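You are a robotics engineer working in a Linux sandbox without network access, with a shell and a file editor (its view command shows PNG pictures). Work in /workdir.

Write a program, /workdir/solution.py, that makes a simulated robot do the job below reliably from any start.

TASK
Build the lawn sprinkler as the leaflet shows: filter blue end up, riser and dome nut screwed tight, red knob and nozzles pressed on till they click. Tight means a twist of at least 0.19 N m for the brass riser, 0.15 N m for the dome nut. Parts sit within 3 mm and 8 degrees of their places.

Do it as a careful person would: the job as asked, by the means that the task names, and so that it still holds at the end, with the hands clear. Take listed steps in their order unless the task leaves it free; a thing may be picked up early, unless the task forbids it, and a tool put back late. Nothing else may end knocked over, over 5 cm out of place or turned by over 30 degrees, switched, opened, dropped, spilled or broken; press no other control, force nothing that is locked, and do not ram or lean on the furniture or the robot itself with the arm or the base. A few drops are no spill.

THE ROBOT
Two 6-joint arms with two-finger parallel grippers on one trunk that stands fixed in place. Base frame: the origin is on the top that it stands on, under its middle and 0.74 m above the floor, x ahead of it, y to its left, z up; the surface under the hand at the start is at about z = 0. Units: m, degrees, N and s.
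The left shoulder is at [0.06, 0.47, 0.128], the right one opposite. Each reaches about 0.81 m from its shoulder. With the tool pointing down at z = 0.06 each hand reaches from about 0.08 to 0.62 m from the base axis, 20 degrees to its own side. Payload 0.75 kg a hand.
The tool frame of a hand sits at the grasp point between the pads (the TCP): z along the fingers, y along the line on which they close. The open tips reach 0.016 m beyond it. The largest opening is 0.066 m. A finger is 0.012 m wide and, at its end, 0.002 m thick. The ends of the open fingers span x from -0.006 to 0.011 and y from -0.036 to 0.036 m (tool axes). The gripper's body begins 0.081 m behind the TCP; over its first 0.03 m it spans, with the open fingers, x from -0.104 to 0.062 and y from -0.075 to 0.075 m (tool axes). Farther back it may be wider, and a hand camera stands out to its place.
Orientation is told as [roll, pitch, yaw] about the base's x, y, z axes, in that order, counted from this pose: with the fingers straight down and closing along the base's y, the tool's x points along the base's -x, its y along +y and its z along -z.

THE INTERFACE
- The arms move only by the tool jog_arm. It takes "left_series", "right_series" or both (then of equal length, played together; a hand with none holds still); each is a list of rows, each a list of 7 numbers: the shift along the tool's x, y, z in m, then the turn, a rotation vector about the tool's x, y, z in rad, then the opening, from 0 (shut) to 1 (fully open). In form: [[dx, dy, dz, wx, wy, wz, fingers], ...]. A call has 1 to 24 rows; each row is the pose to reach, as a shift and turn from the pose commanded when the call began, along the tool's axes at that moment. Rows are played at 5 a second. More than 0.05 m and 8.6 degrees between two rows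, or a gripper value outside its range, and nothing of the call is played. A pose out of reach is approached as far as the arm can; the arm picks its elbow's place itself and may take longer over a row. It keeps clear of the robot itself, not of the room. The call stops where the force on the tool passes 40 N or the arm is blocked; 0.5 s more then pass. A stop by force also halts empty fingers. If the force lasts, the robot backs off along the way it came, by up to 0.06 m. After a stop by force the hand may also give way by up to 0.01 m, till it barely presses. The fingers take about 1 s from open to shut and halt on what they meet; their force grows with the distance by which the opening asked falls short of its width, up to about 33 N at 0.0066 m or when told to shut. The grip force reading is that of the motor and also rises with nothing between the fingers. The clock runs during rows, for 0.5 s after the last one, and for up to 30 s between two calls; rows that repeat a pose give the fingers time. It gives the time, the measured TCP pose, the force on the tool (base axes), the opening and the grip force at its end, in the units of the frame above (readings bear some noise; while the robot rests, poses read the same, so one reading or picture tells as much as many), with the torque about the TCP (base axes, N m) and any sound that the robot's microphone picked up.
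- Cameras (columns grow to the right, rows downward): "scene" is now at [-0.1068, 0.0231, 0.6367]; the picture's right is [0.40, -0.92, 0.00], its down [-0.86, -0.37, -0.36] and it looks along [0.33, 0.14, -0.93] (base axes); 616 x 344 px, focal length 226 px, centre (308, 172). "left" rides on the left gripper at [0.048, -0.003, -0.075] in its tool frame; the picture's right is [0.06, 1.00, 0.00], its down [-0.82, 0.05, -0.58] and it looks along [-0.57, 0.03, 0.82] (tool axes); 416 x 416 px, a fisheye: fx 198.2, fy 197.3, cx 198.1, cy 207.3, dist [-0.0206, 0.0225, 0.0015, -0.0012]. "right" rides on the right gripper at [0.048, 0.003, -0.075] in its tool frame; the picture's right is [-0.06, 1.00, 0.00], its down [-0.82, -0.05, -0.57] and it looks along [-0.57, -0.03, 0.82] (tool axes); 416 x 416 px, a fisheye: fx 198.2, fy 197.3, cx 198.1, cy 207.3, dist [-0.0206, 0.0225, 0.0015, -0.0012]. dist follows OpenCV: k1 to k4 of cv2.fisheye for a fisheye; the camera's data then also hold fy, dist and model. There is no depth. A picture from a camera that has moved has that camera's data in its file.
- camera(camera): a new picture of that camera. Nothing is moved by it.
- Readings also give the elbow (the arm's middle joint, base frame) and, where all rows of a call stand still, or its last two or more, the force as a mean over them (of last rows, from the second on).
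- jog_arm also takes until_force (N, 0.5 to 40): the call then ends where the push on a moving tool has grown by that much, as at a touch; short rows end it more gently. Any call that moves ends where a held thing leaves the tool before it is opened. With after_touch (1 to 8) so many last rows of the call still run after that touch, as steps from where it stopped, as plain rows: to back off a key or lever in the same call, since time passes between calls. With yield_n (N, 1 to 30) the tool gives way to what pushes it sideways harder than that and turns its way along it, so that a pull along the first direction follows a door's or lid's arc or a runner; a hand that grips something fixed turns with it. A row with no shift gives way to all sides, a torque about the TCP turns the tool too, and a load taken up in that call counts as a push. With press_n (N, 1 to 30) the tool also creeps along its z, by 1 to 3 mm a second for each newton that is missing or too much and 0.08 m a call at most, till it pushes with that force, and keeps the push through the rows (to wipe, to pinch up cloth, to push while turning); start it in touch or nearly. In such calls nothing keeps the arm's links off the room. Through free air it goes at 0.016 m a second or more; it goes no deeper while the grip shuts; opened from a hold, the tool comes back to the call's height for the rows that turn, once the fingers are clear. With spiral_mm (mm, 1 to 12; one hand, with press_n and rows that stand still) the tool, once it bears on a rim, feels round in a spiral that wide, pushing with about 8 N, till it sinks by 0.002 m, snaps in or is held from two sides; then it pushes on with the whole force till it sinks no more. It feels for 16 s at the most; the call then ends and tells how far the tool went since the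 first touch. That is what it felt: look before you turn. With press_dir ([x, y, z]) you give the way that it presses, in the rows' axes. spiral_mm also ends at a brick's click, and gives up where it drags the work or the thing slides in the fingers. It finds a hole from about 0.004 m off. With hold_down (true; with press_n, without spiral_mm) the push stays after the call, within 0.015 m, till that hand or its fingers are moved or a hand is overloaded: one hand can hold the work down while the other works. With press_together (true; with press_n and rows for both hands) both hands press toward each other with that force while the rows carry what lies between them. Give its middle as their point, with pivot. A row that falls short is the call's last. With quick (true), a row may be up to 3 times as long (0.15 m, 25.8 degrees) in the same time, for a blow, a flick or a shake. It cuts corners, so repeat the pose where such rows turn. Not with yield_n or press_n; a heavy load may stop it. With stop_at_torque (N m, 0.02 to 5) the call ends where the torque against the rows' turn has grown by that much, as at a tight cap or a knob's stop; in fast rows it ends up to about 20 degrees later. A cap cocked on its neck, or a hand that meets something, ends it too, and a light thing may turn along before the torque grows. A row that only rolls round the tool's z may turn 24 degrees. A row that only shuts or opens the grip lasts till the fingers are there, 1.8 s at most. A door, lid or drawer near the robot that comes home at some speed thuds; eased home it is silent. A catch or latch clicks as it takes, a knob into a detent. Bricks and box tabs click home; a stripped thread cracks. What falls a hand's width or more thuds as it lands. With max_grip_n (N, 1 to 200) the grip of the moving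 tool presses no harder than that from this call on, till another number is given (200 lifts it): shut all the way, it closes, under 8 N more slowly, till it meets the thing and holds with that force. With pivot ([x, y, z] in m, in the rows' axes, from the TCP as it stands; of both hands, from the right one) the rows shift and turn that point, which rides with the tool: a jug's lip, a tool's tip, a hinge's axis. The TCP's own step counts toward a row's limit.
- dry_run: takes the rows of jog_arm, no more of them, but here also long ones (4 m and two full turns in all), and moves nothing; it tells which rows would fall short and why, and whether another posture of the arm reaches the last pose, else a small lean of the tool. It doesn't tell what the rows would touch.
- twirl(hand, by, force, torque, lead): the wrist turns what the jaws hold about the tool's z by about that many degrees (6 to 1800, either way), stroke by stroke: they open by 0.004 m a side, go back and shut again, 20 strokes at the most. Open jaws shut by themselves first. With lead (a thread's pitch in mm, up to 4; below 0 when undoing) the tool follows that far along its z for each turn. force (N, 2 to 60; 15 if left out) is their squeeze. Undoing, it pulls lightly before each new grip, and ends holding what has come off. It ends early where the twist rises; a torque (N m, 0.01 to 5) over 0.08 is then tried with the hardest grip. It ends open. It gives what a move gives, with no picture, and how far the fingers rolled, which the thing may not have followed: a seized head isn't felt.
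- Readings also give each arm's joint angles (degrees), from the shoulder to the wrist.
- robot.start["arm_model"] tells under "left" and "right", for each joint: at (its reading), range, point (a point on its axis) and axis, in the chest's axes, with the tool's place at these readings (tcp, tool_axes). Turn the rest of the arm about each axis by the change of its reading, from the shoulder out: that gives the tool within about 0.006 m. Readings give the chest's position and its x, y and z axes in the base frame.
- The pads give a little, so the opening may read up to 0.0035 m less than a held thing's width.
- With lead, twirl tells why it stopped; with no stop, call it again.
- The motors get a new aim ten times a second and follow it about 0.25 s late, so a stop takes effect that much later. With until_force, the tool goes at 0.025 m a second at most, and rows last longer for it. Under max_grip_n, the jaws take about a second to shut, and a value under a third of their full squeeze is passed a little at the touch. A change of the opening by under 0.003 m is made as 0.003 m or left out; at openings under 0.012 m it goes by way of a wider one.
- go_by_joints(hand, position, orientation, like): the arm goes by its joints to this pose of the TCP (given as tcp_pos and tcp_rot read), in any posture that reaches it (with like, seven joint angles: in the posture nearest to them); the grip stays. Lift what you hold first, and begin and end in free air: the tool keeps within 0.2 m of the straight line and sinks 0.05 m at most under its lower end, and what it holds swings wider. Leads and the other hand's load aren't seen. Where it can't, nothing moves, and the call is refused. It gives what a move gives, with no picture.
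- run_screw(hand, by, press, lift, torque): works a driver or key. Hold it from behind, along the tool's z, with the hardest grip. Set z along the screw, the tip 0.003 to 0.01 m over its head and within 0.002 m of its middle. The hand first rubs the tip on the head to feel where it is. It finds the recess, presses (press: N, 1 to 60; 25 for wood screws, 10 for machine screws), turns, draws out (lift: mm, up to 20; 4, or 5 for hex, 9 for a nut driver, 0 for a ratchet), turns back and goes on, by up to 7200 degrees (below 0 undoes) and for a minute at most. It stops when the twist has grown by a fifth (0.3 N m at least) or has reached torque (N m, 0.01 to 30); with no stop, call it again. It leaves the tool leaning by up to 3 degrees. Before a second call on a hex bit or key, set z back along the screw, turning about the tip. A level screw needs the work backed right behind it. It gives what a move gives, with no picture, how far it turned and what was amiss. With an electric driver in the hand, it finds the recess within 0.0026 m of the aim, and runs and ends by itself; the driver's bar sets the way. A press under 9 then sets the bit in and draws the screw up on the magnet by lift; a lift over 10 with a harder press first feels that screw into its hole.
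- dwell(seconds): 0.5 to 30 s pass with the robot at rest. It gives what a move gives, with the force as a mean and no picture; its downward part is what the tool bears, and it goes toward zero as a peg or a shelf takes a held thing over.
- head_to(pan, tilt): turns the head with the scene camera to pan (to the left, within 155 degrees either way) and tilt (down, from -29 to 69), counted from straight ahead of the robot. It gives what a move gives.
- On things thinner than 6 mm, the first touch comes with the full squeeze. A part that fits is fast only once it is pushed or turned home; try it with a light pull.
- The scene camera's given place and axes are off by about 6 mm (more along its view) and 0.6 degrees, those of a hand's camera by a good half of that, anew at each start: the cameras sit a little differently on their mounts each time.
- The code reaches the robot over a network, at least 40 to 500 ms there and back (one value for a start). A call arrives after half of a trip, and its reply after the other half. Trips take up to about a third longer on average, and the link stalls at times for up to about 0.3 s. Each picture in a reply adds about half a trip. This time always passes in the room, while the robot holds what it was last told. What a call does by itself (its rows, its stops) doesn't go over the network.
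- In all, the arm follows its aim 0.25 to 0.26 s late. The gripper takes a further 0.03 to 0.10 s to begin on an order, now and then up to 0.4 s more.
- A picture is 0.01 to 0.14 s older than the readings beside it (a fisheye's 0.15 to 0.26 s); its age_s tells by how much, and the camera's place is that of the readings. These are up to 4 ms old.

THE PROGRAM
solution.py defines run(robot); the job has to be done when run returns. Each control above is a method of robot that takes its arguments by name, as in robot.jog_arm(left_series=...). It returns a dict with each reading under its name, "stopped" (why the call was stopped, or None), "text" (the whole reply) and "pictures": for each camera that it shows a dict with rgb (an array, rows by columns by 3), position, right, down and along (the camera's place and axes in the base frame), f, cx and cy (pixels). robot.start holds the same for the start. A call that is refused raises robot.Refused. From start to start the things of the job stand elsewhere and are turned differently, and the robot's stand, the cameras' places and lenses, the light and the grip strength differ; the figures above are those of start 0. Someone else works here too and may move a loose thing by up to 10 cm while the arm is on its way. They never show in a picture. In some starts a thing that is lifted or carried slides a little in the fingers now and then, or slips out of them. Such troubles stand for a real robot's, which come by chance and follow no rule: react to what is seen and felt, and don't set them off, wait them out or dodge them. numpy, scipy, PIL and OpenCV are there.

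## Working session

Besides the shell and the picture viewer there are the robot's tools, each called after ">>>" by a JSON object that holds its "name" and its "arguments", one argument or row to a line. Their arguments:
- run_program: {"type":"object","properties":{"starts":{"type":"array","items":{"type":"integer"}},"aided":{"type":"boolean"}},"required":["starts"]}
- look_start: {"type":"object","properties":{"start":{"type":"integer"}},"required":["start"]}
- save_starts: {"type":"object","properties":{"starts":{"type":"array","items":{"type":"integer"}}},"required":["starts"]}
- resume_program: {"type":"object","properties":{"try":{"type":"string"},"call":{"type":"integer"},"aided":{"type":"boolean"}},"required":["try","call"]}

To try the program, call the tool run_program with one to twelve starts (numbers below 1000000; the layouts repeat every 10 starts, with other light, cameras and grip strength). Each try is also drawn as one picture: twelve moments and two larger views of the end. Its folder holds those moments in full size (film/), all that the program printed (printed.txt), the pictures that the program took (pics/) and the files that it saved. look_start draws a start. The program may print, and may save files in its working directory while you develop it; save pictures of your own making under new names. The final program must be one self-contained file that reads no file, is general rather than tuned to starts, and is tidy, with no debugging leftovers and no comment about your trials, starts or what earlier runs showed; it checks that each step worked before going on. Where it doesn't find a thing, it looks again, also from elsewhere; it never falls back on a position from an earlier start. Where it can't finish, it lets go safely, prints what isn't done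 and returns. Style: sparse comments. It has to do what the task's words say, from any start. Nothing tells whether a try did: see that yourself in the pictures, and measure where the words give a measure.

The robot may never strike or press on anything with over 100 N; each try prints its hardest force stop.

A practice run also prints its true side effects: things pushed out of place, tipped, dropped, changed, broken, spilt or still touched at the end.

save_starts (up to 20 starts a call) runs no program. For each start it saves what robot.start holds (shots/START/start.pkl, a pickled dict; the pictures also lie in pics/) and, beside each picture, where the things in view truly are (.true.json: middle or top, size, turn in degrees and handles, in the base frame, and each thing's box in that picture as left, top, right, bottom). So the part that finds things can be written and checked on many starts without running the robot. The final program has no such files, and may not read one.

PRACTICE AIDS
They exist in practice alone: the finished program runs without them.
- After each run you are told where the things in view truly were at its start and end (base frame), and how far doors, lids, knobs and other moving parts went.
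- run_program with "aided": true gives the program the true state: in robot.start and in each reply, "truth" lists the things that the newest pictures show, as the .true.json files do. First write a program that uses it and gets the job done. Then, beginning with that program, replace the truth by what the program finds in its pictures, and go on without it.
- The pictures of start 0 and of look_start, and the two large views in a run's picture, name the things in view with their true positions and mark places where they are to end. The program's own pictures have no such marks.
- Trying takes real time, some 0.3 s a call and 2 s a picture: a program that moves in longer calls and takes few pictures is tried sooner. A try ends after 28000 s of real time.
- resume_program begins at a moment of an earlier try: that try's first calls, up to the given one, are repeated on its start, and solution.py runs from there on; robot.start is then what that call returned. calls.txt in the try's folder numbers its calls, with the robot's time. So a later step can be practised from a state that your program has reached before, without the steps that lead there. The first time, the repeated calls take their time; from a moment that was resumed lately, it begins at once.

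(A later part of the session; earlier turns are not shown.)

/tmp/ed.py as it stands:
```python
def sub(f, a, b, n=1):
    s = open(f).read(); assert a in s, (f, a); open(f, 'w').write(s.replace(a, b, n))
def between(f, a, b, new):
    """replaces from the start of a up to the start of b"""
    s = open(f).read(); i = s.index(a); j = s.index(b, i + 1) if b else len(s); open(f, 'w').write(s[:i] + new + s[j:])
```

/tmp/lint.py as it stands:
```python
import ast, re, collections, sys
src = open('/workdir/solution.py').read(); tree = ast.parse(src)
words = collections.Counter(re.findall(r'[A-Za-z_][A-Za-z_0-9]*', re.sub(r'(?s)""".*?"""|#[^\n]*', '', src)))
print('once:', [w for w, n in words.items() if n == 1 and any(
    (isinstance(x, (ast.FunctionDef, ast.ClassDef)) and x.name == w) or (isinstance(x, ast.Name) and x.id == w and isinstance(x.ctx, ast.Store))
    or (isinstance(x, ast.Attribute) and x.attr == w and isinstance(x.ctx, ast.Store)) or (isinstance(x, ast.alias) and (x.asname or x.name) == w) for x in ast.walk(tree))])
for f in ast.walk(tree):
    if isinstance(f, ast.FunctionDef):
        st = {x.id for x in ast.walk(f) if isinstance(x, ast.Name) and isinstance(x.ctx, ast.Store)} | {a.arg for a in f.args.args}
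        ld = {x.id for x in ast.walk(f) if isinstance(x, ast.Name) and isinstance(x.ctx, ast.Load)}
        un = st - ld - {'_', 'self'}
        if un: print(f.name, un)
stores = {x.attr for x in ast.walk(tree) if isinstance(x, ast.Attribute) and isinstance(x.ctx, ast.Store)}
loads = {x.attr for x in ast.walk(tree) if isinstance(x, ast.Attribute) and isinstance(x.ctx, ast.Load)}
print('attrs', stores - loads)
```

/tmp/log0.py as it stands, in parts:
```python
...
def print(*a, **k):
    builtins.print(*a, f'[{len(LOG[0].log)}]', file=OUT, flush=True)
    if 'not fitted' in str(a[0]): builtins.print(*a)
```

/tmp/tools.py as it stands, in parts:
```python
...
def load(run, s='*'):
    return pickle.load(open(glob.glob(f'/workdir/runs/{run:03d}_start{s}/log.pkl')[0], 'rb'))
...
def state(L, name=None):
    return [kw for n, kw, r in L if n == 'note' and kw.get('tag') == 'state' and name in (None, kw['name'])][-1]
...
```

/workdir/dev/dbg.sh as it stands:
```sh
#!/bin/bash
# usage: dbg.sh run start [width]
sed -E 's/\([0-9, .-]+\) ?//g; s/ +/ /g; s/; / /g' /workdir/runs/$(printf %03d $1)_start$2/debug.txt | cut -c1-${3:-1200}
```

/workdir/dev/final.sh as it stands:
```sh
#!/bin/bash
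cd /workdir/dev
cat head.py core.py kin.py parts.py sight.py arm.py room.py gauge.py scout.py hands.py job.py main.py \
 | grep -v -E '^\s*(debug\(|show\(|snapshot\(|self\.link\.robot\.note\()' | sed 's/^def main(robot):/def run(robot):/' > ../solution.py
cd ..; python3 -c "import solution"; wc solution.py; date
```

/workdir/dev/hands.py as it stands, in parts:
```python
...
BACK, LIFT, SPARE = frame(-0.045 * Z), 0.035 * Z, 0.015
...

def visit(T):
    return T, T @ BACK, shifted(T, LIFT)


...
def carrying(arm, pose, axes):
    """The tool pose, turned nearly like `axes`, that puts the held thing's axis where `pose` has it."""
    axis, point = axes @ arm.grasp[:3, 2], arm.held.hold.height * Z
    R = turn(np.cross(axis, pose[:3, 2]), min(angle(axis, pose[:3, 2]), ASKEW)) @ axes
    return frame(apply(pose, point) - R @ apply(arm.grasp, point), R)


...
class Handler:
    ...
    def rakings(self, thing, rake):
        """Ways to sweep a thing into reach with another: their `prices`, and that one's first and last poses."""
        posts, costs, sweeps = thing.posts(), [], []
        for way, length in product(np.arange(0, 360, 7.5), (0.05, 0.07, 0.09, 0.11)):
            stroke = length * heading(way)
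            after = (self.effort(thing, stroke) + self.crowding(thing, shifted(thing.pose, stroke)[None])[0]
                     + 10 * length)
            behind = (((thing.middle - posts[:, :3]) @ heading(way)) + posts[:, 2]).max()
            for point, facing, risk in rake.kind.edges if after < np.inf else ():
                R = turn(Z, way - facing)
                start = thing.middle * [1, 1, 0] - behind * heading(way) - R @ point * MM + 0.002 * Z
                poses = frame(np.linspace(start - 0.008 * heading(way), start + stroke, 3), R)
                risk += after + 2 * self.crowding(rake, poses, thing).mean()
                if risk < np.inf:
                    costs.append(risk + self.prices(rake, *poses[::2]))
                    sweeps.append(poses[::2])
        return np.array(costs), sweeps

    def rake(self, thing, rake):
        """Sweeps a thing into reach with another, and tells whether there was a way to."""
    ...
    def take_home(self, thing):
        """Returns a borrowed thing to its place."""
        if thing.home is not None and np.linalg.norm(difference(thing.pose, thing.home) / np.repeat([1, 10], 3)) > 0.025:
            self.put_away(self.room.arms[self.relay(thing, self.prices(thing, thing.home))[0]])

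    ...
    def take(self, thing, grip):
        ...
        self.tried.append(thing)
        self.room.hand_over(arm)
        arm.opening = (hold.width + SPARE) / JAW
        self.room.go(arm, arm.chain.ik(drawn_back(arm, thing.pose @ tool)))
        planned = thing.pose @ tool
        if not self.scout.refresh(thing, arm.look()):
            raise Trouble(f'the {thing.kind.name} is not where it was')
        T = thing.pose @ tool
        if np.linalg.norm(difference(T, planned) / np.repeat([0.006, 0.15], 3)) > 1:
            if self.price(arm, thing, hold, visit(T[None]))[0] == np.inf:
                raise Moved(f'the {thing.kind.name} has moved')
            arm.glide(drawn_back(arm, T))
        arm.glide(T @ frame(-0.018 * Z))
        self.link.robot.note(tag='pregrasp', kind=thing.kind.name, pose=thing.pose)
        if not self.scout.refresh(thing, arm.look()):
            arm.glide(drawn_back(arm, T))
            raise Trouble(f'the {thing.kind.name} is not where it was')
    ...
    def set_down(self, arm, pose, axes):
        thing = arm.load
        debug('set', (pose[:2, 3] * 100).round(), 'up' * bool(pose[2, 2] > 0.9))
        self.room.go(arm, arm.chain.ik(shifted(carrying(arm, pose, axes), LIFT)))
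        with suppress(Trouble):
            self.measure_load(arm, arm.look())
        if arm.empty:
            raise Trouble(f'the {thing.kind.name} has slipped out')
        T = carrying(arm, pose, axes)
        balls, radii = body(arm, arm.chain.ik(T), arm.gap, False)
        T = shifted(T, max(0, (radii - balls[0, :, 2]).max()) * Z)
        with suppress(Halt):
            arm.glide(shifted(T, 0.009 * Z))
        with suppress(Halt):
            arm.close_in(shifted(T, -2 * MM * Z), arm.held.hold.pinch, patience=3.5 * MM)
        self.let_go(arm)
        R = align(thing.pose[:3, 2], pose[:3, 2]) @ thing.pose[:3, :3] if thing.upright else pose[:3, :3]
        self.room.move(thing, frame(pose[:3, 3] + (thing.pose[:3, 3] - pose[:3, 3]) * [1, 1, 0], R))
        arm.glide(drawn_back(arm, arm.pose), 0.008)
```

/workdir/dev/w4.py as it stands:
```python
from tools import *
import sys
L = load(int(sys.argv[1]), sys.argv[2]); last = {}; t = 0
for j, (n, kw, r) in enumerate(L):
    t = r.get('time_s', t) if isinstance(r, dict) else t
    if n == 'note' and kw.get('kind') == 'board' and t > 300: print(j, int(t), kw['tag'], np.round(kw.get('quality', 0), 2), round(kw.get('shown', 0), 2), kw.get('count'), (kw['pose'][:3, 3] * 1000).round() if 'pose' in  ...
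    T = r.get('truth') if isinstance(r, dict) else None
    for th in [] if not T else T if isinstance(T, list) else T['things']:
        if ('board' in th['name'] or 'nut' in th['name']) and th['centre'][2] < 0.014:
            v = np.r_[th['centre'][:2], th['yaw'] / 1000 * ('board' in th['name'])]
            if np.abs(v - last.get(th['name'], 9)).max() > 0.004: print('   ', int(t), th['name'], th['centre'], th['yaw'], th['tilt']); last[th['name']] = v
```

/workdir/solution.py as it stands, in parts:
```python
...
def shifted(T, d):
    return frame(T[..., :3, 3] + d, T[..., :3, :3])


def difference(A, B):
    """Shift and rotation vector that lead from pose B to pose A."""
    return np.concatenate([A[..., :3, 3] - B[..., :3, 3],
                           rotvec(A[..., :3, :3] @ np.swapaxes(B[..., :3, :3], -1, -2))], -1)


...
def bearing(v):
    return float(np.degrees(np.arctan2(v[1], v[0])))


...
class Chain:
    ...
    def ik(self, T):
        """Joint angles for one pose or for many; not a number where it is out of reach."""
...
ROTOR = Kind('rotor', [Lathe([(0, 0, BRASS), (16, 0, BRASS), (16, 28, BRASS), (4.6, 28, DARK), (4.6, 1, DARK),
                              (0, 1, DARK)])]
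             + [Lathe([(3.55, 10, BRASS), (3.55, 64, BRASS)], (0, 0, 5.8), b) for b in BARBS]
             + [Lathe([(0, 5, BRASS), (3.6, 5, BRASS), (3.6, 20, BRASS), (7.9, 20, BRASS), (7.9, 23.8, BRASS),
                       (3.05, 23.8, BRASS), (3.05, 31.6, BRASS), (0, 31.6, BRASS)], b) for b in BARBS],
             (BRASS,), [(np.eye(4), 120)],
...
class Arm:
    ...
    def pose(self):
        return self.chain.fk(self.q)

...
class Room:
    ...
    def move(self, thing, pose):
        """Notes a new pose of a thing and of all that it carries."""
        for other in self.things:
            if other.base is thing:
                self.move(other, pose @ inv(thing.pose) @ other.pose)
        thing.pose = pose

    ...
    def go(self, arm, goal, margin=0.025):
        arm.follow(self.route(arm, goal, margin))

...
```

```bash
cd /workdir/dev; export PYTHONPATH=$PYTHONPATH:.; for s in 175 179 170; do echo "== $s"; ./dbg.sh 63 $s 3000 | sed -E 's/gate .*(the [a-z ]+ (is in place|could not))/ ... \1/; s/spin \[[0-9 ]+\]//; s/^left .*\] [-0-9.]+ take/take/' | grep -E "board|rake|no grip|not " | cut -c1-420 | uniq | head -12; done; sed -i "s/if n == 'note' and kw.get('kind') == 'board' and t > 300/if n == 'note' and kw.get('kind') == 'board' and t > 300 and kw['tag'] in sys.argv[3:]/; s/or 'nut' in th\['name'\]//" w4.py; for s in 175 179 170; do python3 w4.py 63 $s | tr -s ' ' | sed 's/parts board//' | tr '\n' ';' | cut -c1-900; echo; done
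```

```text
== 175
take nozzle l 1 4.1 set [24. 20.]  take board r 17 1.0 rake [-41.01 41.01] set [ 50. -14.] up take red knob r -17 0.9  ... the red knob is in place [478]
take bush r -17 0.6 the bush is not where it was [893]
take bush r -17 0.6 the bush is not where it was [1152]
take board r 17 0.6 rake [-29. 50.23] set [ 50. -14.] up take dome nut r -40 2.0 set [ 31. -11.] up take dome nut l 17 1.2 set [21. 14.] up take dome nut l 0 1.1 the left arm was held up: stopped in row 4 (left hand): the held thing left the tool the commanded pose is now the measured one [1579]
 no grip on the nozzle was found [2668]
 no grip on the nozzle was found [2701]
 no grip on the nozzle was found [2728]
 no grip on the nozzle was found [2760]
 no grip on the nozzle was found [2793]
 no grip on the nozzle was found [2822]
 no grip on the nozzle was found [2857]
 no grip on the nozzle was found [2888]
== 179
take nozzle l 90 0.7 set [38. 23.]  take board l 35 1.7 rake [-37.5 -90.54] set [17. -8.] up no grip on the nozzle was found [361]
no grip on the nozzle was found [411]
take board r -17 1.0 set [ 38. -14.] up take board r -17 0.6 rake [57.5 -7.57] set [24. -4.] up take red knob l 0 1.1  ... the red knob is in place [691]
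no grip on the bush was found [1102]
no grip on the bush was found [1426]
take board r 25 1.1 rake [-46.01 -35.31] set [17. -8.] up take dome nut r -5 1.0 set [28. -0.] up take dome nut l 0 1.2  ... the dome nut is in place [2082]
 take board l 40 2.0 rake [-41.01 -41.01] set [17. -8.] up take nozzle r -45 2.4 set [28. -0.] up take nozzle l 5 0.9  ... the nozzle is in place [2659]
== 170
left [-0.01 0.27 0.09 0.68 -1.37 -3.97] [159.98 93.47] -90.9 right [ 0.02 0.15 0.24 -3.18 -0.87 0.23] [169.36 89.84] -91.7 drag [40. 0.] [0. 0.] take foot l -17 0.9 take board r 0 0.5 rake [-35.31 46.01] set [ 34. -12.] up take red knob r -17 1.0  ... the red knob is in place [466]
take bush r -17 0.6 the bush is not where it was [736]
take bush r -17 0.6 the bush is not where it was [1070]
take board l 5 0.8 rake [ 0. -58.] set [ 34. -12.] up take dome nut l 0 1.0  ... the dome nut is in place [1531]
 take nozzle l -90 0.8 the nozzle is not where it was [1538]
 take board r -5 0.5 set [31. -4.] up take board l -5 0.6 rake [ 59. -102.19] set [28. 28.] up no grip on the nozzle was found [2070]
 no grip on the nozzle was found [2116]
 no grip on the nozzle was found [2149]
 no grip on the nozzle was found [2182]
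 no grip on the nozzle was found [2215]
 no grip on the nozzle was found [2246]
 take rotor l 0 1.4 spin [10 9 9 9 9 10 7 14 12 10 9 9] no grip on the nozzle was found [2302]
 63  [0.5, -0.138, 0.01] 127.0 0; 559  [0.467, -0.289, 0.013] -45.0 3; 569  [0.426, -0.249, 0.01] -45.0 1; 589  [0.501, -0.138, 0.012] 126.0 1; 1697  [0.57, -0.204, 0.013] -150.0 0; 1704  [0.542, -0.155, 0.012] -150.0 0; 1719  [0.5, -0.138, 0.013] 126.0 0;

 0  [0.161, -0.079, 0.01] 73.0 0; 642  [0.157, -0.078, 0.01] 73.0 0; 659  [0.375, -0.149, 0.012] -90.0 1; 700  [0.152, 0.02, 0.013] -97.0 0; 707  [0.209, 0.013, 0.012] -97.0 0; 717  [0.237, -0.044, 0.013] -59.0 2; 833  [0.163, -0.079, 0.013] 74.0 3; 1313  [0.159, -0.079, 0.01] 73.0 0; 1757  [0.495, -0.048, 0.012] -53.0 1; 1775  [0.161, -0.078, 0.013] 73.0 2; 2466  [0.624, 0.067, 0.012] 135.0 1; 2471  [0.584, 0.026, 0.013] 135.0 0; 2488  [0.159, -0.076, 0.012] 73.0 0;

 0  [0.338, -0.115, 0.01] 108.0 0; 459  [0.252, -0.289, 0.013] 38.0 0; 464  [0.216, -0.243, 0.013] 37.0 1; 477  [0.338, -0.114, 0.013] 109.0 1; 2068  [0.308, -0.038, 0.013] 60.0 0; 2117  [0.223, 0.592, 0.013] 30.0 1; 2129  [0.258, 0.535, 0.01] 31.0 0; 2133  [0.283, 0.492, 0.01] 31.0 0; 2147  [0.272, 0.278, 0.013] 31.0 0; 2595  [0.338, -0.113, 0.013] 108.0 0;
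```

```bash
cd /workdir/dev; export PYTHONPATH=$PYTHONPATH:.; cat > w5.py <<'E'
from tools import *
import sys
L = load(int(sys.argv[1]), sys.argv[2]); name, t0, t1 = sys.argv[3], float(sys.argv[4]), float(sys.argv[5]); seen = []; t = 0
for j, (n, kw, r) in enumerate(L):
    t = r.get('time_s', t) if isinstance(r, dict) else t
    if not t0 < t < t1: continue
    if n == 'note' and kw.get('kind') == name and kw['tag'] in sys.argv[6:]: print(int(t), kw['tag'], np.round(kw.get('quality', 0), 2), round(kw.get('shown', 0), 2), (kw['was'][:3, 3] * 1000).round(), round(kw['was'][2, 2], 3))
    T = r.get('truth') if isinstance(r, dict) else None
    for th in [] if not T else T if isinstance(T, list) else T['things']:
        if name in th['name'] and th['centre'][2] < 0.03 and all(np.linalg.norm(np.subtract(th['centre'], s)) > 0.004 for s in seen):
            seen.append(th['centre']); print('   ', int(t), th['centre'], th['yaw'], th['tilt'])
E
python3 w5.py 63 170 nozzle 1500 2300; echo; python3 w5.py 63 179 nozzle 200 700; echo; python3 w5.py 63 170 bush 480 900 refresh | head; python3 w5.py 63 179 bush 830 1200 refresh | head -8
```

```text
    1500 [0.353, 0.168, 0.008] -73.0 90
    1500 [0.196, 0.524, 0.008] 153.0 90
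    1500 [0.201, 0.211, 0.008] 16.0 90
    1724 [0.309, 0.174, 0.019] 120.0 89
    1727 [0.308, 0.173, 0.015] 120.0 89
    1733 [0.308, 0.173, 0.009] 120.0 89
    1774 [0.307, 0.172, 0.023] -103.0 0
    1890 [0.273, 0.278, 0.019] 160.0 88
    1894 [0.273, 0.277, 0.015] 159.0 88
    1897 [0.273, 0.278, 0.011] 160.0 88
    1901 [0.275, 0.276, 0.008] 160.0 88
    2129 [0.179, 0.492, 0.008] 57.0 90

    203 [0.609, 0.204, 0.008] 141.0 90
    203 [0.315, 0.211, 0.008] 143.0 90
    203 [0.663, 0.076, 0.008] 43.0 90
    403 [0.378, 0.237, 0.019] -134.0 89
    406 [0.378, 0.236, 0.014] -132.0 89
    409 [0.377, 0.236, 0.01] -132.0 89
    500 [0.634, -0.005, 0.008] -23.0 90

    480 [0.355, -0.164, 0.018] 109.0 0
    480 [0.339, -0.117, 0.018] 109.0 0
    830 [0.147, -0.129, 0.025] 74.0 3
    830 [0.161, -0.082, 0.025] 74.0 3
    833 [0.161, -0.081, 0.021] 74.0 3
    834 [0.148, -0.127, 0.021] 74.0 3
    838 [0.145, -0.126, 0.018] 73.0 0
```

```bash
cd /workdir/dev; export PYTHONPATH=$PYTHONPATH:.; python3 w5.py 63 170 bush 480 1500 refresh | head -12; python3 w5.py 63 179 bush 840 1500 refresh | head -6; python3 - <<'E'
from tools import *
for s in ('170', '179'):
  L = load(63, s)
  for name in ('surveyed', 'step2'):
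    st = state(L, name)
    print(s, name, [(t['kind'], (t['pose'][:3, 3] * 1000).round().tolist(), round(t['pose'][2, 2], 3)) for t in st['things'] if t['kind'] in ('board', 'bush')])
E
```

```text
    480 [0.355, -0.164, 0.018] 109.0 0
    480 [0.339, -0.117, 0.018] 109.0 0
905 refresh 0.09 0.58 [ 217. -245.   15.] 1.0
905 refresh 0.12 0.51 [ 217. -245.   15.] 1.0
905 refresh 0.08 1.47 [ 217. -245.   15.] 1.0
905 refresh 0.11 1.4 [ 217. -245.   15.] 1.0
971 refresh 1.0 0.82 [ 340. -119.   13.] 1.0
973 refresh 1.0 0.84 [ 340. -118.   14.] 1.0
1176 refresh 0.0 0.59 [ 178. -275.   16.] 1.0
1176 refresh 0.06 0.59 [ 178. -275.   16.] 1.0
1176 refresh 0.0 1.48 [ 178. -275.   16.] 1.0
1176 refresh 0.06 1.48 [ 178. -275.   16.] 1.0
    840 [0.145, -0.126, 0.018] 73.0 0
    840 [0.16, -0.079, 0.018] 73.0 0
1300 refresh 1.0 0.91 [163. -76.  13.] 1.0
1302 refresh 0.89 1.09 [163. -76.  14.] 1.0
    1313 [0.142, -0.129, 0.018] 72.0 0
    1318 [0.273, -0.011, 0.013] 82.0 1
170 surveyed [('board', [340.0, -117.0, -1.0], np.float64(1.0)), ('bush', [340.0, -119.0, 13.0], np.float64(1.0)), ('bush', [356.0, -166.0, 13.0], np.float64(1.0))]
170 step2 [('board', [340.0, -117.0, -1.0], np.float64(1.0)), ('bush', [217.0, -245.0, 15.0], np.float64(1.0)), ('bush', [178.0, -276.0, 15.0], np.float64(1.0))]
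179 surveyed [('board', [165.0, -75.0, 0.0], np.float64(1.0)), ('bush', [165.0, -77.0, 14.0], np.float64(1.0)), ('bush', [151.0, -124.0, 14.0], np.float64(1.0))]
179 step2 [('board', [165.0, -73.0, 0.0], np.float64(1.0)), ('bush', [448.0, 189.0, -28.0], np.float64(1.0)), ('bush', [491.0, 164.0, -29.0], np.float64(1.0))]
```

```bash
cd /workdir/dev; grep -n "\.pose = \|\.pose, .* = " arm.py room.py scout.py hands.py job.py | cut -c1-170
```

```text
arm.py:224:        view.pose = self.pose @ self.mount
arm.py:228:            self.load.pose = self.pose @ self.grasp
room.py:22:        self.kind, self.pose, self.base = kind, pose, base
room.py:83:        thing.pose = pose
scout.py:161:        foot.pose = self.rough_foot(views)
scout.py:172:        foot.pose = reconcile(room.arms, feet)
hands.py:233:        thing.pose = shifted(thing.pose, (last - first)[:3, 3])
job.py:276:                thing.pose = frame(self.seat(step)[:3, 3] + rise * Z, turn(Z, bearing(pose[:3, 0])))
job.py:310:        thing.pose, thing.fitted = frame(self.seat(step)[:3, 3], turn(Z, bearing(thing.pose[:3, 0]))), True
```

```bash
cd /workdir/dev; sed -n 217,232p arm.py; grep -n "\.look()" scout.py hands.py job.py gauge.py room.py | cut -c1-140
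```

```text
    def grip(self, gap, **options):
        self.opening = float(np.clip(gap / JAW, 0, 1))
        self.play([self.aim] * 2, **options)

    def look(self):
        """A picture from the hand, with the camera where it truly is."""
        view = self.link.picture(self.hand)
        view.pose = self.pose @ self.mount
        view.clutter = [(fingers(self.gap), inv(self.mount))]
        view.hide(fingers(self.gap), self.pose)
        if self.load:
            self.load.pose = self.pose @ self.grasp
        return view
scout.py:24:            views.append(arm.look())
scout.py:42:                    return arm.look()
hands.py:285:        if not self.scout.refresh(thing, arm.look()):
hands.py:294:        if not self.scout.refresh(thing, arm.look()):
hands.py:364:            self.measure_load(arm, arm.look())
job.py:124:        view = arm.look()
job.py:389:            self.sight_seat(step, grip.arm.look())
gauge.py:76:                self.add(self.arm.look())
```

```bash
cd /workdir/dev; export PYTHONPATH=$PYTHONPATH:.; python3 - <<'E'
from ed import *
sub('hands.py', '''        self.room.go(arm, arm.chain.ik(shifted(carrying(arm, pose, axes), LIFT)))
        with suppress(Trouble):
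''', '''        self.room.go(arm, arm.chain.ik(shifted(carrying(arm, pose, axes), LIFT)))
        self.room.move(thing, arm.pose @ arm.grasp)
        with suppress(Trouble):
''')
sub('hands.py', '''                     + 10 * length)
''', '''                     + 10 * length)
            if rake.kind is not ROTOR and not thing.upright:  # pushed aslant, it may roll off a plain edge
                after += 3 * abs(np.sin(np.radians(2 * (way - bearing(thing.pose[:3, 2])))))
''')
sub('hands.py', '''        if thing.home is not None and np.linalg.norm(difference(thing.pose, thing.home) / np.repeat([1, 10], 3)) > 0.025:
''', '''        if thing.home is not None and apart(thing.pose, thing.home, 0.025, 0.25):
''')
sub('hands.py', "if np.linalg.norm(difference(T, planned) / np.repeat([0.006, 0.15], 3)) > 1:", "if apart(T, planned, 0.006, 0.15):")
sub('hands.py', '''def visit(T):''', '''def apart(A, B, shift, radians):
    return np.linalg.norm(difference(A, B) / np.repeat([shift, radians], 3)) > 1


def visit(T):''')
E
./final.sh; python3 lint.py; awk 'length>120' ../solution.py; grep -nE "debug|note\(|truth|snapshot|show\(" ../solution.py; cat head.py; sed -n '/def prices/,/def tow/p' hands.py
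```

```text
  2402  14460 117573 solution.py
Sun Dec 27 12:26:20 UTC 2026
once: []
contour {'o'}
slip_on {'step', 'seat'}
attrs set()
"""Builds the lawn sprinkler.

Both arms are first calibrated on pictures of the foot. Each part is then found by fitting a model of it to the
pictures, picked up, turned over if need be, fitted in the leaflet's order and checked by sight, click or twist.
"""
    def prices(self, thing, *poses):
        """The cost of lifting a thing at one pose, or of carrying it between two, for each arm and way to hold it."""
        hold = thing.kind.holds[0]
        tools = [pose @ hold.tool(*hold.ways.T) for pose in poses]
        route = visit(*tools) if len(poses) == 1 else tools + [shifted(T, LIFT) for T in tools]
        return np.array([self.price(arm, thing, hold, route) for arm in self.room.arms])

    def relay(self, thing, onward):
        """Picks a thing up in a grip that suits what follows, changing grips on the table if need be.

        `onward` has the `prices` of what follows. Returns the grip's index in these."""
        hold, arms = thing.kind.holds[0], self.room.arms

        def through(places, costs):
            best = np.transpose(np.unravel_index(np.argsort(costs, None)[:16], costs.shape))
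            return best, np.array([self.price(arms[a], thing, hold, visit(places @ hold.tool(*hold.ways[k])))
                                   + costs[a, k] for a, k in best])

        for _ in range(3):
            picks, stop = self.prices(thing, thing.pose), None
            a, k = np.unravel_index((picks + onward).argmin(), picks.shape)
            if picks[a, k] + onward[a, k] == np.inf:
                places = self.free_places(thing).reshape(-1, 4, 4)
                (best, first), detour = through(places, picks), np.linalg.norm(places[:, :3, 3] - TABLE_MIDDLE, axis=1)
                cost = (first.min(0) + np.minimum(through(places, onward)[1].min(0), 100 + 50 * detour)
                        + self.crowding(thing, places))
                if cost.min() == np.inf or onward.min() == np.inf:
                    break
                (a, k), stop = best[first[:, cost.argmin()].argmin()], places[cost.argmin()]
            self.pick(thing, Grip(picks[a, k], arms[a], hold, *hold.ways[k]))
            if stop is None:
                return a, k
            self.set_down(arms[a], stop, (stop @ hold.tool(*hold.ways[k]))[:3, :3])
        raise Trouble(f'no grip on the {thing.kind.name} was found')

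    def rakings(self, thing, rake):
        """Ways to sweep a thing into reach with another: their `prices`, and that one's first and last poses."""
        posts, costs, sweeps = thing.posts(), [], []
        for way, length in product(np.arange(0, 360, 7.5), (0.05, 0.07, 0.09, 0.11)):
            stroke = length * heading(way)
            after = (self.effort(thing, stroke) + self.crowding(thing, shifted(thing.pose, stroke)[None])[0]
                     + 10 * length)
            if rake.kind is not ROTOR and not thing.upright:  # pushed aslant, it may roll off a plain edge
                after += 3 * abs(np.sin(np.radians(2 * (way - bearing(thing.pose[:3, 2])))))
            behind = (((thing.middle - posts[:, :3]) @ heading(way)) + posts[:, 2]).max()
            for point, facing, risk in rake.kind.edges if after < np.inf else ():
                R = turn(Z, way - facing)
                start = thing.middle * [1, 1, 0] - behind * heading(way) - R @ point * MM + 0.002 * Z
                poses = frame(np.linspace(start - 0.008 * heading(way), start + stroke, 3), R)
                risk += after + 2 * self.crowding(rake, poses, thing).mean()
                if risk < np.inf:
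                    costs.append(risk + self.prices(rake, *poses[::2]))
                    sweeps.append(poses[::2])
        return np.array(costs), sweeps

    def rake(self, thing, rake):
        """Sweeps a thing into reach with another, and tells whether there was a way to."""
        costs, sweeps = self.rakings(thing, rake)
        if costs.min(initial=np.inf) == np.inf:
            return False
        if rake.kind is not ROTOR and rake.home is None:
            rake.home = rake.pose
        a, k = self.relay(rake, costs.min(0))
        arm, hold, thing.handled = self.room.arms[a], rake.kind.holds[0], True
        first, last = sweeps[costs[:, a, k].argmin()] @ hold.tool(*hold.ways[k])
        debug('rake', (last - first)[:2, 3] / MM)
        self.room.go(arm, arm.chain.ik(shifted(first, LIFT)))
        arm.glide(shifted(first, 0.009 * Z), 0.008)
        arm.close_in(first, hold.pinch)
        arm.glide(last, 0.003)
        thing.pose = shifted(thing.pose, (last - first)[:3, 3])
        arm.glide(shifted(last, LIFT), 0.008)
        self.put_away(arm)
        self.scout.locate(thing)
        return True

    def take_home(self, thing):
        """Returns a borrowed thing to its place."""
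        if thing.home is not None and apart(thing.pose, thing.home, 0.025, 0.25):
            self.put_away(self.room.arms[self.relay(thing, self.prices(thing, thing.home))[0]])

    def tow(self, rotor):
```

```bash
cd /workdir/dev; cp ../solution.py final_v7.txt; mkdir -p bak15; cp core.py kin.py parts.py sight.py arm.py room.py gauge.py scout.py hands.py job.py main.py head.py bak15/
```

```text
(no output)
```

>>> {"name": "run_program", "arguments": {
  "starts": [181,182,184,185,186,187,188,189,190,191,192]
}}

```text
start 181: the simulator could not run this start; take another

start 182: the program ran to its end; ended at 2159 s after 1346 calls; force stops 0; side effects: none; picture: runs/064_start182/film.png
truly, at the start (base frame, m): sprinkler foot middle [0.296, 0.021, 0.023], turned 43.0 degrees; water filter middle [0.681, -0.211, 0.018], turned -162.0 degrees; nylon bush middle [0.628, -0.181, 0.018], turned 96.0 degrees; nylon bush middle [0.623, -0.132, 0.018], turned 96.0 degrees; sprinkler rotor middle [0.11, 0.235, 0.016], turned -124.0 degrees; brass riser middle [0.376, -0.125, 0.013], turned -168.0 degrees; spray nozzle middle [0.486, 0.055, 0.008], turned -156.0 degrees; spray nozzle middle [0.387, 0.159, 0.008], turned -126.0 degrees; spray nozzle middle [0.138, 0.115, 0.008], turned 35.0 degrees; dome nut middle [0.52, -0.396, 0.012], turned -43.0 degrees; flow knob middle [0.461, -0.276, 0.008], turned 24.0 degrees; leaflet middle [0.176, -0.263, 0.133], turned 144.0 degrees; parts board middle [0.622, -0.13, 0.01], turned 96.0 degrees
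truly, at the end (base frame, m): sprinkler foot middle [0.296, 0.02, 0.023], turned 43.0 degrees; sprinkler rotor middle [0.297, 0.005, 0.118], turned -95.0 degrees; brass riser middle [0.281, 0.006, 0.091], turned 59.0 degrees; spray nozzle middle [0.241, -0.05, 0.137], turned 151.0 degrees; spray nozzle middle [0.251, 0.067, 0.137], turned 7.0 degrees; spray nozzle middle [0.348, 0.0, 0.137], turned -126.0 degrees; dome nut middle [0.281, 0.006, 0.151], turned -105.0 degrees; flow knob middle [0.326, 0.048, 0.044], turned 23.0 degrees
the red knob is in place
the filter is in place
the riser is in place
the bush is in place
the rotor is in place
the bush is in place
the dome nut is in place
the nozzle is in place
the nozzle is in place
the nozzle is in place
the sprinkler is built

start 184: the program ran to its end; ended at 1941 s after 1111 calls; force stops 0; side effects: none; picture: runs/064_start184/film.png
truly, at the start (base frame, m): sprinkler foot middle [0.418, 0.098, 0.023], turned 34.0 degrees; water filter middle [0.279, 0.137, 0.007], turned -26.0 degrees; nylon bush middle [0.22, -0.199, 0.018], turned 35.0 degrees; nylon bush middle [0.261, -0.17, 0.018], turned 35.0 degrees; sprinkler rotor middle [0.5, 0.338, 0.016], turned 36.0 degrees; brass riser middle [0.278, -0.008, 0.013], turned -57.0 degrees; spray nozzle middle [0.43, -0.111, 0.008], turned 7.0 degrees; spray nozzle middle [0.658, 0.294, 0.008], turned -145.0 degrees; spray nozzle middle [0.662, 0.212, 0.008], turned 27.0 degrees; dome nut middle [0.176, -0.021, 0.012], turned 37.0 degrees; flow knob middle [0.191, 0.107, 0.008], turned -102.0 degrees; parts board middle [0.263, -0.169, 0.01], turned 35.0 degrees
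truly, at the end (base frame, m): sprinkler foot middle [0.418, 0.101, 0.023], turned 36.0 degrees; nylon bush middle [0.401, 0.089, 0.134], turned 101.0 degrees; sprinkler rotor middle [0.418, 0.09, 0.118], turned -84.0 degrees; brass riser middle [0.401, 0.089, 0.091], turned 126.0 degrees; spray nozzle middle [0.374, 0.027, 0.137], turned -149.0 degrees; spray nozzle middle [0.469, 0.096, 0.137], turned 29.0 degrees; spray nozzle middle [0.361, 0.143, 0.137], turned 119.0 degrees; dome nut middle [0.401, 0.089, 0.151], turned 154.0 degrees; flow knob middle [0.451, 0.125, 0.044], turned -39.0 degrees
the red knob is in place
the filter is in place
the riser is in place
the bush is in place
the rotor is in place
the bush is in place
the dome nut is in place
the nozzle is not where it was
the nozzle is in place
the nozzle is in place
the nozzle is in place
the sprinkler is built

start 185: the program ran to its end; ended at 2307 s after 1226 calls; force stops 0; side effects: none; picture: runs/064_start185/film.png
truly, at the start (base frame, m): sprinkler foot middle [0.318, 0.022, 0.023], turned -44.0 degrees; water filter middle [0.299, -0.126, 0.018], turned -99.0 degrees; nylon bush middle [0.531, -0.18, 0.018], turned 127.0 degrees; nylon bush middle [0.501, -0.139, 0.018], turned 127.0 degrees; sprinkler rotor middle [0.133, 0.171, 0.016], turned -128.0 degrees; brass riser middle [0.518, -0.263, 0.013], turned -54.0 degrees; spray nozzle middle [0.16, 0.34, 0.008], turned 23.0 degrees; spray nozzle middle [0.075, 0.01, 0.008], turned -69.0 degrees; spray nozzle middle [0.099, 0.345, 0.008], turned 23.0 degrees; dome nut middle [0.598, -0.139, 0.012], turned 161.0 degrees; flow knob middle [0.397, -0.219, 0.008], turned -31.0 degrees; parts board middle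 [0.5, -0.138, 0.01], turned 127.0 degrees; leaflet middle [0.183, -0.297, 0.133], turned 150.0 degrees
truly, at the end (base frame, m): sprinkler foot middle [0.317, 0.022, 0.023], turned -45.0 degrees; nylon bush middle [0.301, 0.036, 0.134], turned -151.0 degrees; sprinkler rotor middle [0.318, 0.041, 0.118], turned -73.0 degrees; brass riser middle [0.302, 0.037, 0.091], turned -179.0 degrees; spray nozzle middle [0.286, -0.03, 0.137], turned 111.0 degrees; spray nozzle middle [0.251, 0.083, 0.137], turned -37.0 degrees; spray nozzle middle [0.366, 0.056, 0.137], turned 99.0 degrees; dome nut middle [0.302, 0.037, 0.151], turned 177.0 degrees; flow knob middle [0.346, -0.007, 0.044], turned -178.0 degrees
the red knob is not where it was
the red knob is in place
the filter is in place
the riser is in place
the bush is in place
the rotor is in place
the bush is in place
the dome nut is in place
the nozzle is in place
the nozzle sits askew in the fingers
the left arm cannot reach
the nozzle is in place
the nozzle is in place
the sprinkler is built

start 186: the program ran to its end; ended at 2080 s after 1101 calls; force stops 0; side effects: none; picture: runs/064_start186/film.png
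truly, at the start (base frame, m): sprinkler foot middle [0.191, 0.141, 0.023], turned -138.0 degrees; water filter middle [0.287, 0.236, 0.018], turned 124.0 degrees; nylon bush middle [0.398, 0.469, 0.018], turned -112.0 degrees; nylon bush middle [0.38, 0.423, 0.018], turned -112.0 degrees; sprinkler rotor middle [0.028, -0.174, 0.016], turned 146.0 degrees; brass riser middle [0.141, 0.334, 0.013], turned -4.0 degrees; spray nozzle middle [0.037, 0.165, 0.008], turned -126.0 degrees; spray nozzle middle [-0.019, 0.211, 0.008], turned 99.0 degrees; spray nozzle middle [0.093, -0.022, 0.008], turned -139.0 degrees; dome nut middle [0.191, 0.42, 0.012], turned -55.0 degrees; flow knob middle [0.442, 0.353, 0.008], turned 166.0 degrees; leaflet middle [0.525, 0.07, 0.133], turned -151.0 degrees; parts board middle [0.379, 0.421, 0.01], turned -112.0 degrees
truly, at the end (base frame, m): sprinkler foot middle [0.19, 0.141, 0.023], turned -139.0 degrees; nylon bush middle [0.206, 0.155, 0.134], turned -99.0 degrees; sprinkler rotor middle [0.189, 0.155, 0.118], turned 91.0 degrees; brass riser middle [0.206, 0.155, 0.091], turned 120.0 degrees; spray nozzle middle [0.24, 0.214, 0.137], turned -66.0 degrees; spray nozzle middle [0.241, 0.097, 0.137], turned 78.0 degrees; spray nozzle middle [0.138, 0.154, 0.137], turned 50.0 degrees; dome nut middle [0.206, 0.155, 0.151], turned 83.0 degrees; flow knob middle [0.159, 0.114, 0.044], turned 165.0 degrees
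the red knob is in place
the filter is in place
the riser is in place
the bush is in place
the rotor is in place
the bush is in place
the dome nut is in place
the nozzle is in place
the nozzle is in place
the nozzle is in place
the sprinkler is built

start 187: the program ran to its end; ended at 1924 s after 1058 calls; force stops 0; side effects: none; picture: runs/064_start187/film.png
truly, at the start (base frame, m): sprinkler foot middle [0.302, -0.095, 0.023], turned 24.0 degrees; water filter middle [0.163, -0.352, 0.018], turned 169.0 degrees; nylon bush middle [0.219, -0.385, 0.018], turned 84.0 degrees; nylon bush middle [0.225, -0.335, 0.018], turned 84.0 degrees; sprinkler rotor middle [0.068, 0.188, 0.016], turned 74.0 degrees; brass riser middle [0.076, -0.098, 0.013], turned 77.0 degrees; spray nozzle middle [0.219, 0.138, 0.008], turned -140.0 degrees; spray nozzle middle [0.127, 0.073, 0.008], turned 66.0 degrees; spray nozzle middle [0.203, 0.298, 0.008], turned 24.0 degrees; dome nut middle [0.252, -0.472, 0.012], turned 35.0 degrees; flow knob middle [0.299, -0.384, 0.008], turned 164.0 degrees; parts board middle [0.225, -0.333, 0.01], turned 84.0 degrees
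truly, at the end (base frame, m): sprinkler foot middle [0.302, -0.095, 0.023], turned 23.0 degrees; sprinkler rotor middle [0.276, -0.12, 0.118], turned 158.0 degrees; brass riser middle [0.283, -0.104, 0.091], turned 61.0 degrees; spray nozzle middle [0.256, -0.167, 0.137], turned 36.0 degrees; spray nozzle middle [0.35, -0.095, 0.137], turned -100.0 degrees; spray nozzle middle [0.241, -0.05, 0.137], turned 109.0 degrees; dome nut middle [0.283, -0.104, 0.151], turned 0.0 degrees; flow knob middle [0.34, -0.079, 0.044], turned 163.0 degrees
the red knob is in place
the filter is in place
the riser is in place
the bush is in place
the rotor is in place
the bush is in place
the dome nut is in place
the nozzle is in place
the nozzle is in place
the nozzle is in place
the sprinkler is built

start 188: the program ran to its end; ended at 2013 s after 1232 calls; force stops 0; side effects: none; picture: runs/064_start188/film.png
truly, at the start (base frame, m): sprinkler foot middle [0.291, 0.113, 0.023], turned -103.0 degrees; water filter middle [0.038, -0.141, 0.018], turned -26.0 degrees; nylon bush middle [0.108, -0.168, 0.018], turned 92.0 degrees; nylon bush middle [0.107, -0.118, 0.018], turned 92.0 degrees; sprinkler rotor middle [0.009, 0.271, 0.016], turned 147.0 degrees; brass riser middle [0.287, -0.371, 0.013], turned -149.0 degrees; spray nozzle middle [0.215, 0.282, 0.008], turned 121.0 degrees; spray nozzle middle [0.06, 0.124, 0.008], turned -175.0 degrees; spray nozzle middle [0.321, 0.274, 0.008], turned 87.0 degrees; dome nut middle [0.193, -0.333, 0.012], turned 75.0 degrees; flow knob middle [-0.008, -0.297, 0.008], turned 178.0 degrees
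truly, at the end (base frame, m): sprinkler foot middle [0.295, 0.117, 0.023], turned -109.0 degrees; nylon bush middle [0.302, 0.138, 0.134], turned 124.0 degrees; sprinkler rotor middle [0.301, 0.121, 0.118], turned 175.0 degrees; brass riser middle [0.302, 0.137, 0.091], turned -125.0 degrees; spray nozzle middle [0.246, 0.176, 0.137], turned 114.0 degrees; spray nozzle middle [0.296, 0.07, 0.137], turned -9.0 degrees; spray nozzle middle [0.363, 0.167, 0.137], turned -62.0 degrees; dome nut middle [0.302, 0.137, 0.151], turned 10.0 degrees; flow knob middle [0.282, 0.078, 0.044], turned 133.0 degrees
the red knob is in place
the filter is in place
the riser is in place
the bush is in place
the rotor is in place
the bush is in place
the dome nut is in place
the nozzle is in place
the nozzle is in place
the nozzle is in place
the sprinkler is built

start 189: the program ran to its end; ended at 2196 s after 1286 calls; force stops 0; side effects: none; picture: runs/064_start189/film.png
truly, at the start (base frame, m): sprinkler foot middle [0.392, 0.111, 0.023], turned 42.0 degrees; water filter middle [0.517, -0.015, 0.018], turned -118.0 degrees; nylon bush middle [0.146, -0.129, 0.018], turned 73.0 degrees; nylon bush middle [0.161, -0.081, 0.018], turned 73.0 degrees; sprinkler rotor middle [0.479, 0.415, 0.016], turned -113.0 degrees; brass riser middle [0.149, -0.26, 0.013], turned 157.0 degrees; spray nozzle middle [0.609, 0.204, 0.008], turned 141.0 degrees; spray nozzle middle [0.315, 0.211, 0.008], turned 143.0 degrees; spray nozzle middle [0.663, 0.076, 0.008], turned 43.0 degrees; dome nut middle [0.47, 0.007, 0.012], turned -120.0 degrees; flow knob middle [0.203, 0.071, 0.008], turned 150.0 degrees; leaflet middle [0.142, 0.254, 0.133], turned 38.0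 degrees; parts board middle [0.161, -0.079, 0.01], turned 73.0 degrees
truly, at the end (base frame, m): sprinkler foot middle [0.387, 0.109, 0.023], turned 38.0 degrees; nylon bush middle [0.371, 0.097, 0.134], turned 28.0 degrees; sprinkler rotor middle [0.362, 0.082, 0.118], turned 148.0 degrees; brass riser middle [0.37, 0.096, 0.091], turned 178.0 degrees; spray nozzle middle [0.339, 0.157, 0.137], turned -105.0 degrees; spray nozzle middle [0.439, 0.094, 0.137], turned 120.0 degrees; spray nozzle middle [0.335, 0.039, 0.137], turned 13.0 degrees; dome nut middle [0.37, 0.096, 0.151], turned 34.0 degrees; flow knob middle [0.419, 0.134, 0.044], turned 178.0 degrees
no grip on the nozzle was found
the red knob is in place
the filter is in place
the riser is in place
the bush is in place
the rotor is in place
the bush is in place
the dome nut is in place
the nozzle is in place
the nozzle is not where it was
the nozzle is in place
the nozzle is in place
the sprinkler is built

start 190: the program ran to its end; ended at 1854 s after 1087 calls; force stops 0; side effects: none; picture: runs/064_start190/film.png
truly, at the start (base frame, m): sprinkler foot middle [0.157, 0.073, 0.023], turned -90.0 degrees; water filter middle [0.09, -0.241, 0.018], turned -89.0 degrees; nylon bush middle [0.354, -0.164, 0.018], turned 108.0 degrees; nylon bush middle [0.339, -0.117, 0.018], turned 108.0 degrees; sprinkler rotor middle [0.313, 0.336, 0.016], turned -76.0 degrees; brass riser middle [0.03, -0.11, 0.013], turned -17.0 degrees; spray nozzle middle [0.278, 0.195, 0.008], turned -6.0 degrees; spray nozzle middle [0.196, 0.524, 0.008], turned 153.0 degrees; spray nozzle middle [0.201, 0.211, 0.008], turned 16.0 degrees; dome nut middle [0.346, 0.085, 0.012], turned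 -105.0 degrees; flow knob middle [0.216, -0.259, 0.008], turned -132.0 degrees; parts board middle [0.338, -0.115, 0.01], turned 108.0 degrees
truly, at the end (base frame, m): sprinkler foot middle [0.198, 0.073, 0.023], turned -88.0 degrees; nylon bush middle [0.197, 0.095, 0.134], turned 80.0 degrees; sprinkler rotor middle [0.202, 0.111, 0.118], turned -16.0 degrees; brass riser middle [0.197, 0.094, 0.091], turned -119.0 degrees; spray nozzle middle [0.216, 0.16, 0.137], turned -42.0 degrees; spray nozzle middle [0.131, 0.079, 0.137], turned 145.0 degrees; spray nozzle middle [0.243, 0.045, 0.137], turned 40.0 degrees; dome nut middle [0.197, 0.094, 0.151], turned 55.0 degrees; flow knob middle [0.199, 0.032, 0.044], turned -174.0 degrees
the red knob is in place
the filter is in place
the right arm was held up: stopped in row 7 (right hand): the held thing left the tool; the commanded pose is now the measured one
the riser is in place
the bush is in place
the rotor is in place
the bush is in place
the dome nut is in place
the nozzle is in place
the nozzle is in place
the nozzle is in place
the sprinkler is built

start 191: the simulator could not run this start; take another

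start 192: the program ran to its end; ended at 1766 s after 1034 calls; force stops 0; side effects: none; picture: runs/064_start192/film.png
truly, at the start (base frame, m): sprinkler foot middle [0.296, 0.021, 0.023], turned 43.0 degrees; sprinkler rotor middle [0.11, 0.235, 0.016], turned -124.0 degrees; brass riser middle [0.376, -0.125, 0.013], turned -168.0 degrees; spray nozzle middle [0.486, 0.055, 0.008], turned -156.0 degrees; spray nozzle middle [0.387, 0.159, 0.008], turned -126.0 degrees; spray nozzle middle [0.138, 0.115, 0.008], turned 35.0 degrees; dome nut middle [0.52, -0.396, 0.012], turned -43.0 degrees; flow knob middle [0.461, -0.276, 0.008], turned 24.0 degrees; parts board middle [0.622, -0.13, 0.01], turned 96.0 degrees; leaflet middle [0.176, -0.263, 0.133], turned 144.0 degrees
truly, at the end (base frame, m): sprinkler foot middle [0.296, 0.022, 0.023], turned 43.0 degrees; nylon bush middle [0.28, 0.008, 0.134], turned -105.0 degrees; sprinkler rotor middle [0.296, 0.004, 0.118], turned -104.0 degrees; brass riser middle [0.28, 0.007, 0.091], turned 59.0 degrees; spray nozzle middle [0.233, -0.041, 0.137], turned 151.0 degrees; spray nozzle middle [0.26, 0.073, 0.137], turned 5.0 degrees; spray nozzle middle [0.346, -0.008, 0.137], turned 76.0 degrees; dome nut middle [0.28, 0.007, 0.151], turned 84.0 degrees; flow knob middle [0.325, 0.05, 0.044], turned 24.0 degrees
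the red knob is in place
the filter is in place
the riser is in place
the bush is in place
the rotor is in place
the bush is in place
the dome nut is in place
the nozzle is in place
the nozzle is in place
the nozzle is in place
the sprinkler is built
```

```bash
cd /workdir/dev; export PYTHONPATH=$PYTHONPATH:.; head -5 ../runs/064_start189/printed.txt; cat pics2.py | head -30; grep -n -i -E "camera" ../runs/064_start189/calls.txt | awk '{print $0}' | sed -n '60,64p' | cut -c1-150; grep -c . ../runs/064_start189/calls.txt
```

```text
no grip on the nozzle was found
the red knob is in place
the filter is in place
the riser is in place
the bush is in place
"""usage: pics2.py folder t0 t1 [cols] -> /tmp/a.png, small crops of the hand pictures in that time"""
from tools import *
import sys, os
d = sys.argv[1]; t0, t1 = map(float, sys.argv[2:4])
times = [float(l.split()[1]) for l in open(d + '/calls.txt') if l.split()[-1] == 'camera']
files = sorted([f for f in os.listdir(d + '/pics') if f.endswith('png') and not f.startswith('000')], key=lambda f: int(f.split('_')[0]))
ims = []
for t, f in zip(times, files):
    if t0 <= t <= t1 and 'scene' not in f:
        im = cv2.imread(d + '/pics/' + f)[::-1, ::-1, ::-1][185:335, 143:293]
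        im = up(im, 0.85); cv2.putText(im, f'{t:.0f} {f[:-4]}'[:-3], (3, 11), 0, 0.4, (255, 255, 255)); ims.append(im)
print(len(ims)); grid(ims, int(sys.argv[4]) if len(sys.argv) > 4 else 10)
149:149 361.4 s camera
151:151 364.7 s camera
153:153 375.4 s camera
155:155 379.2 s camera
158:158 390.5 s camera
1286
```

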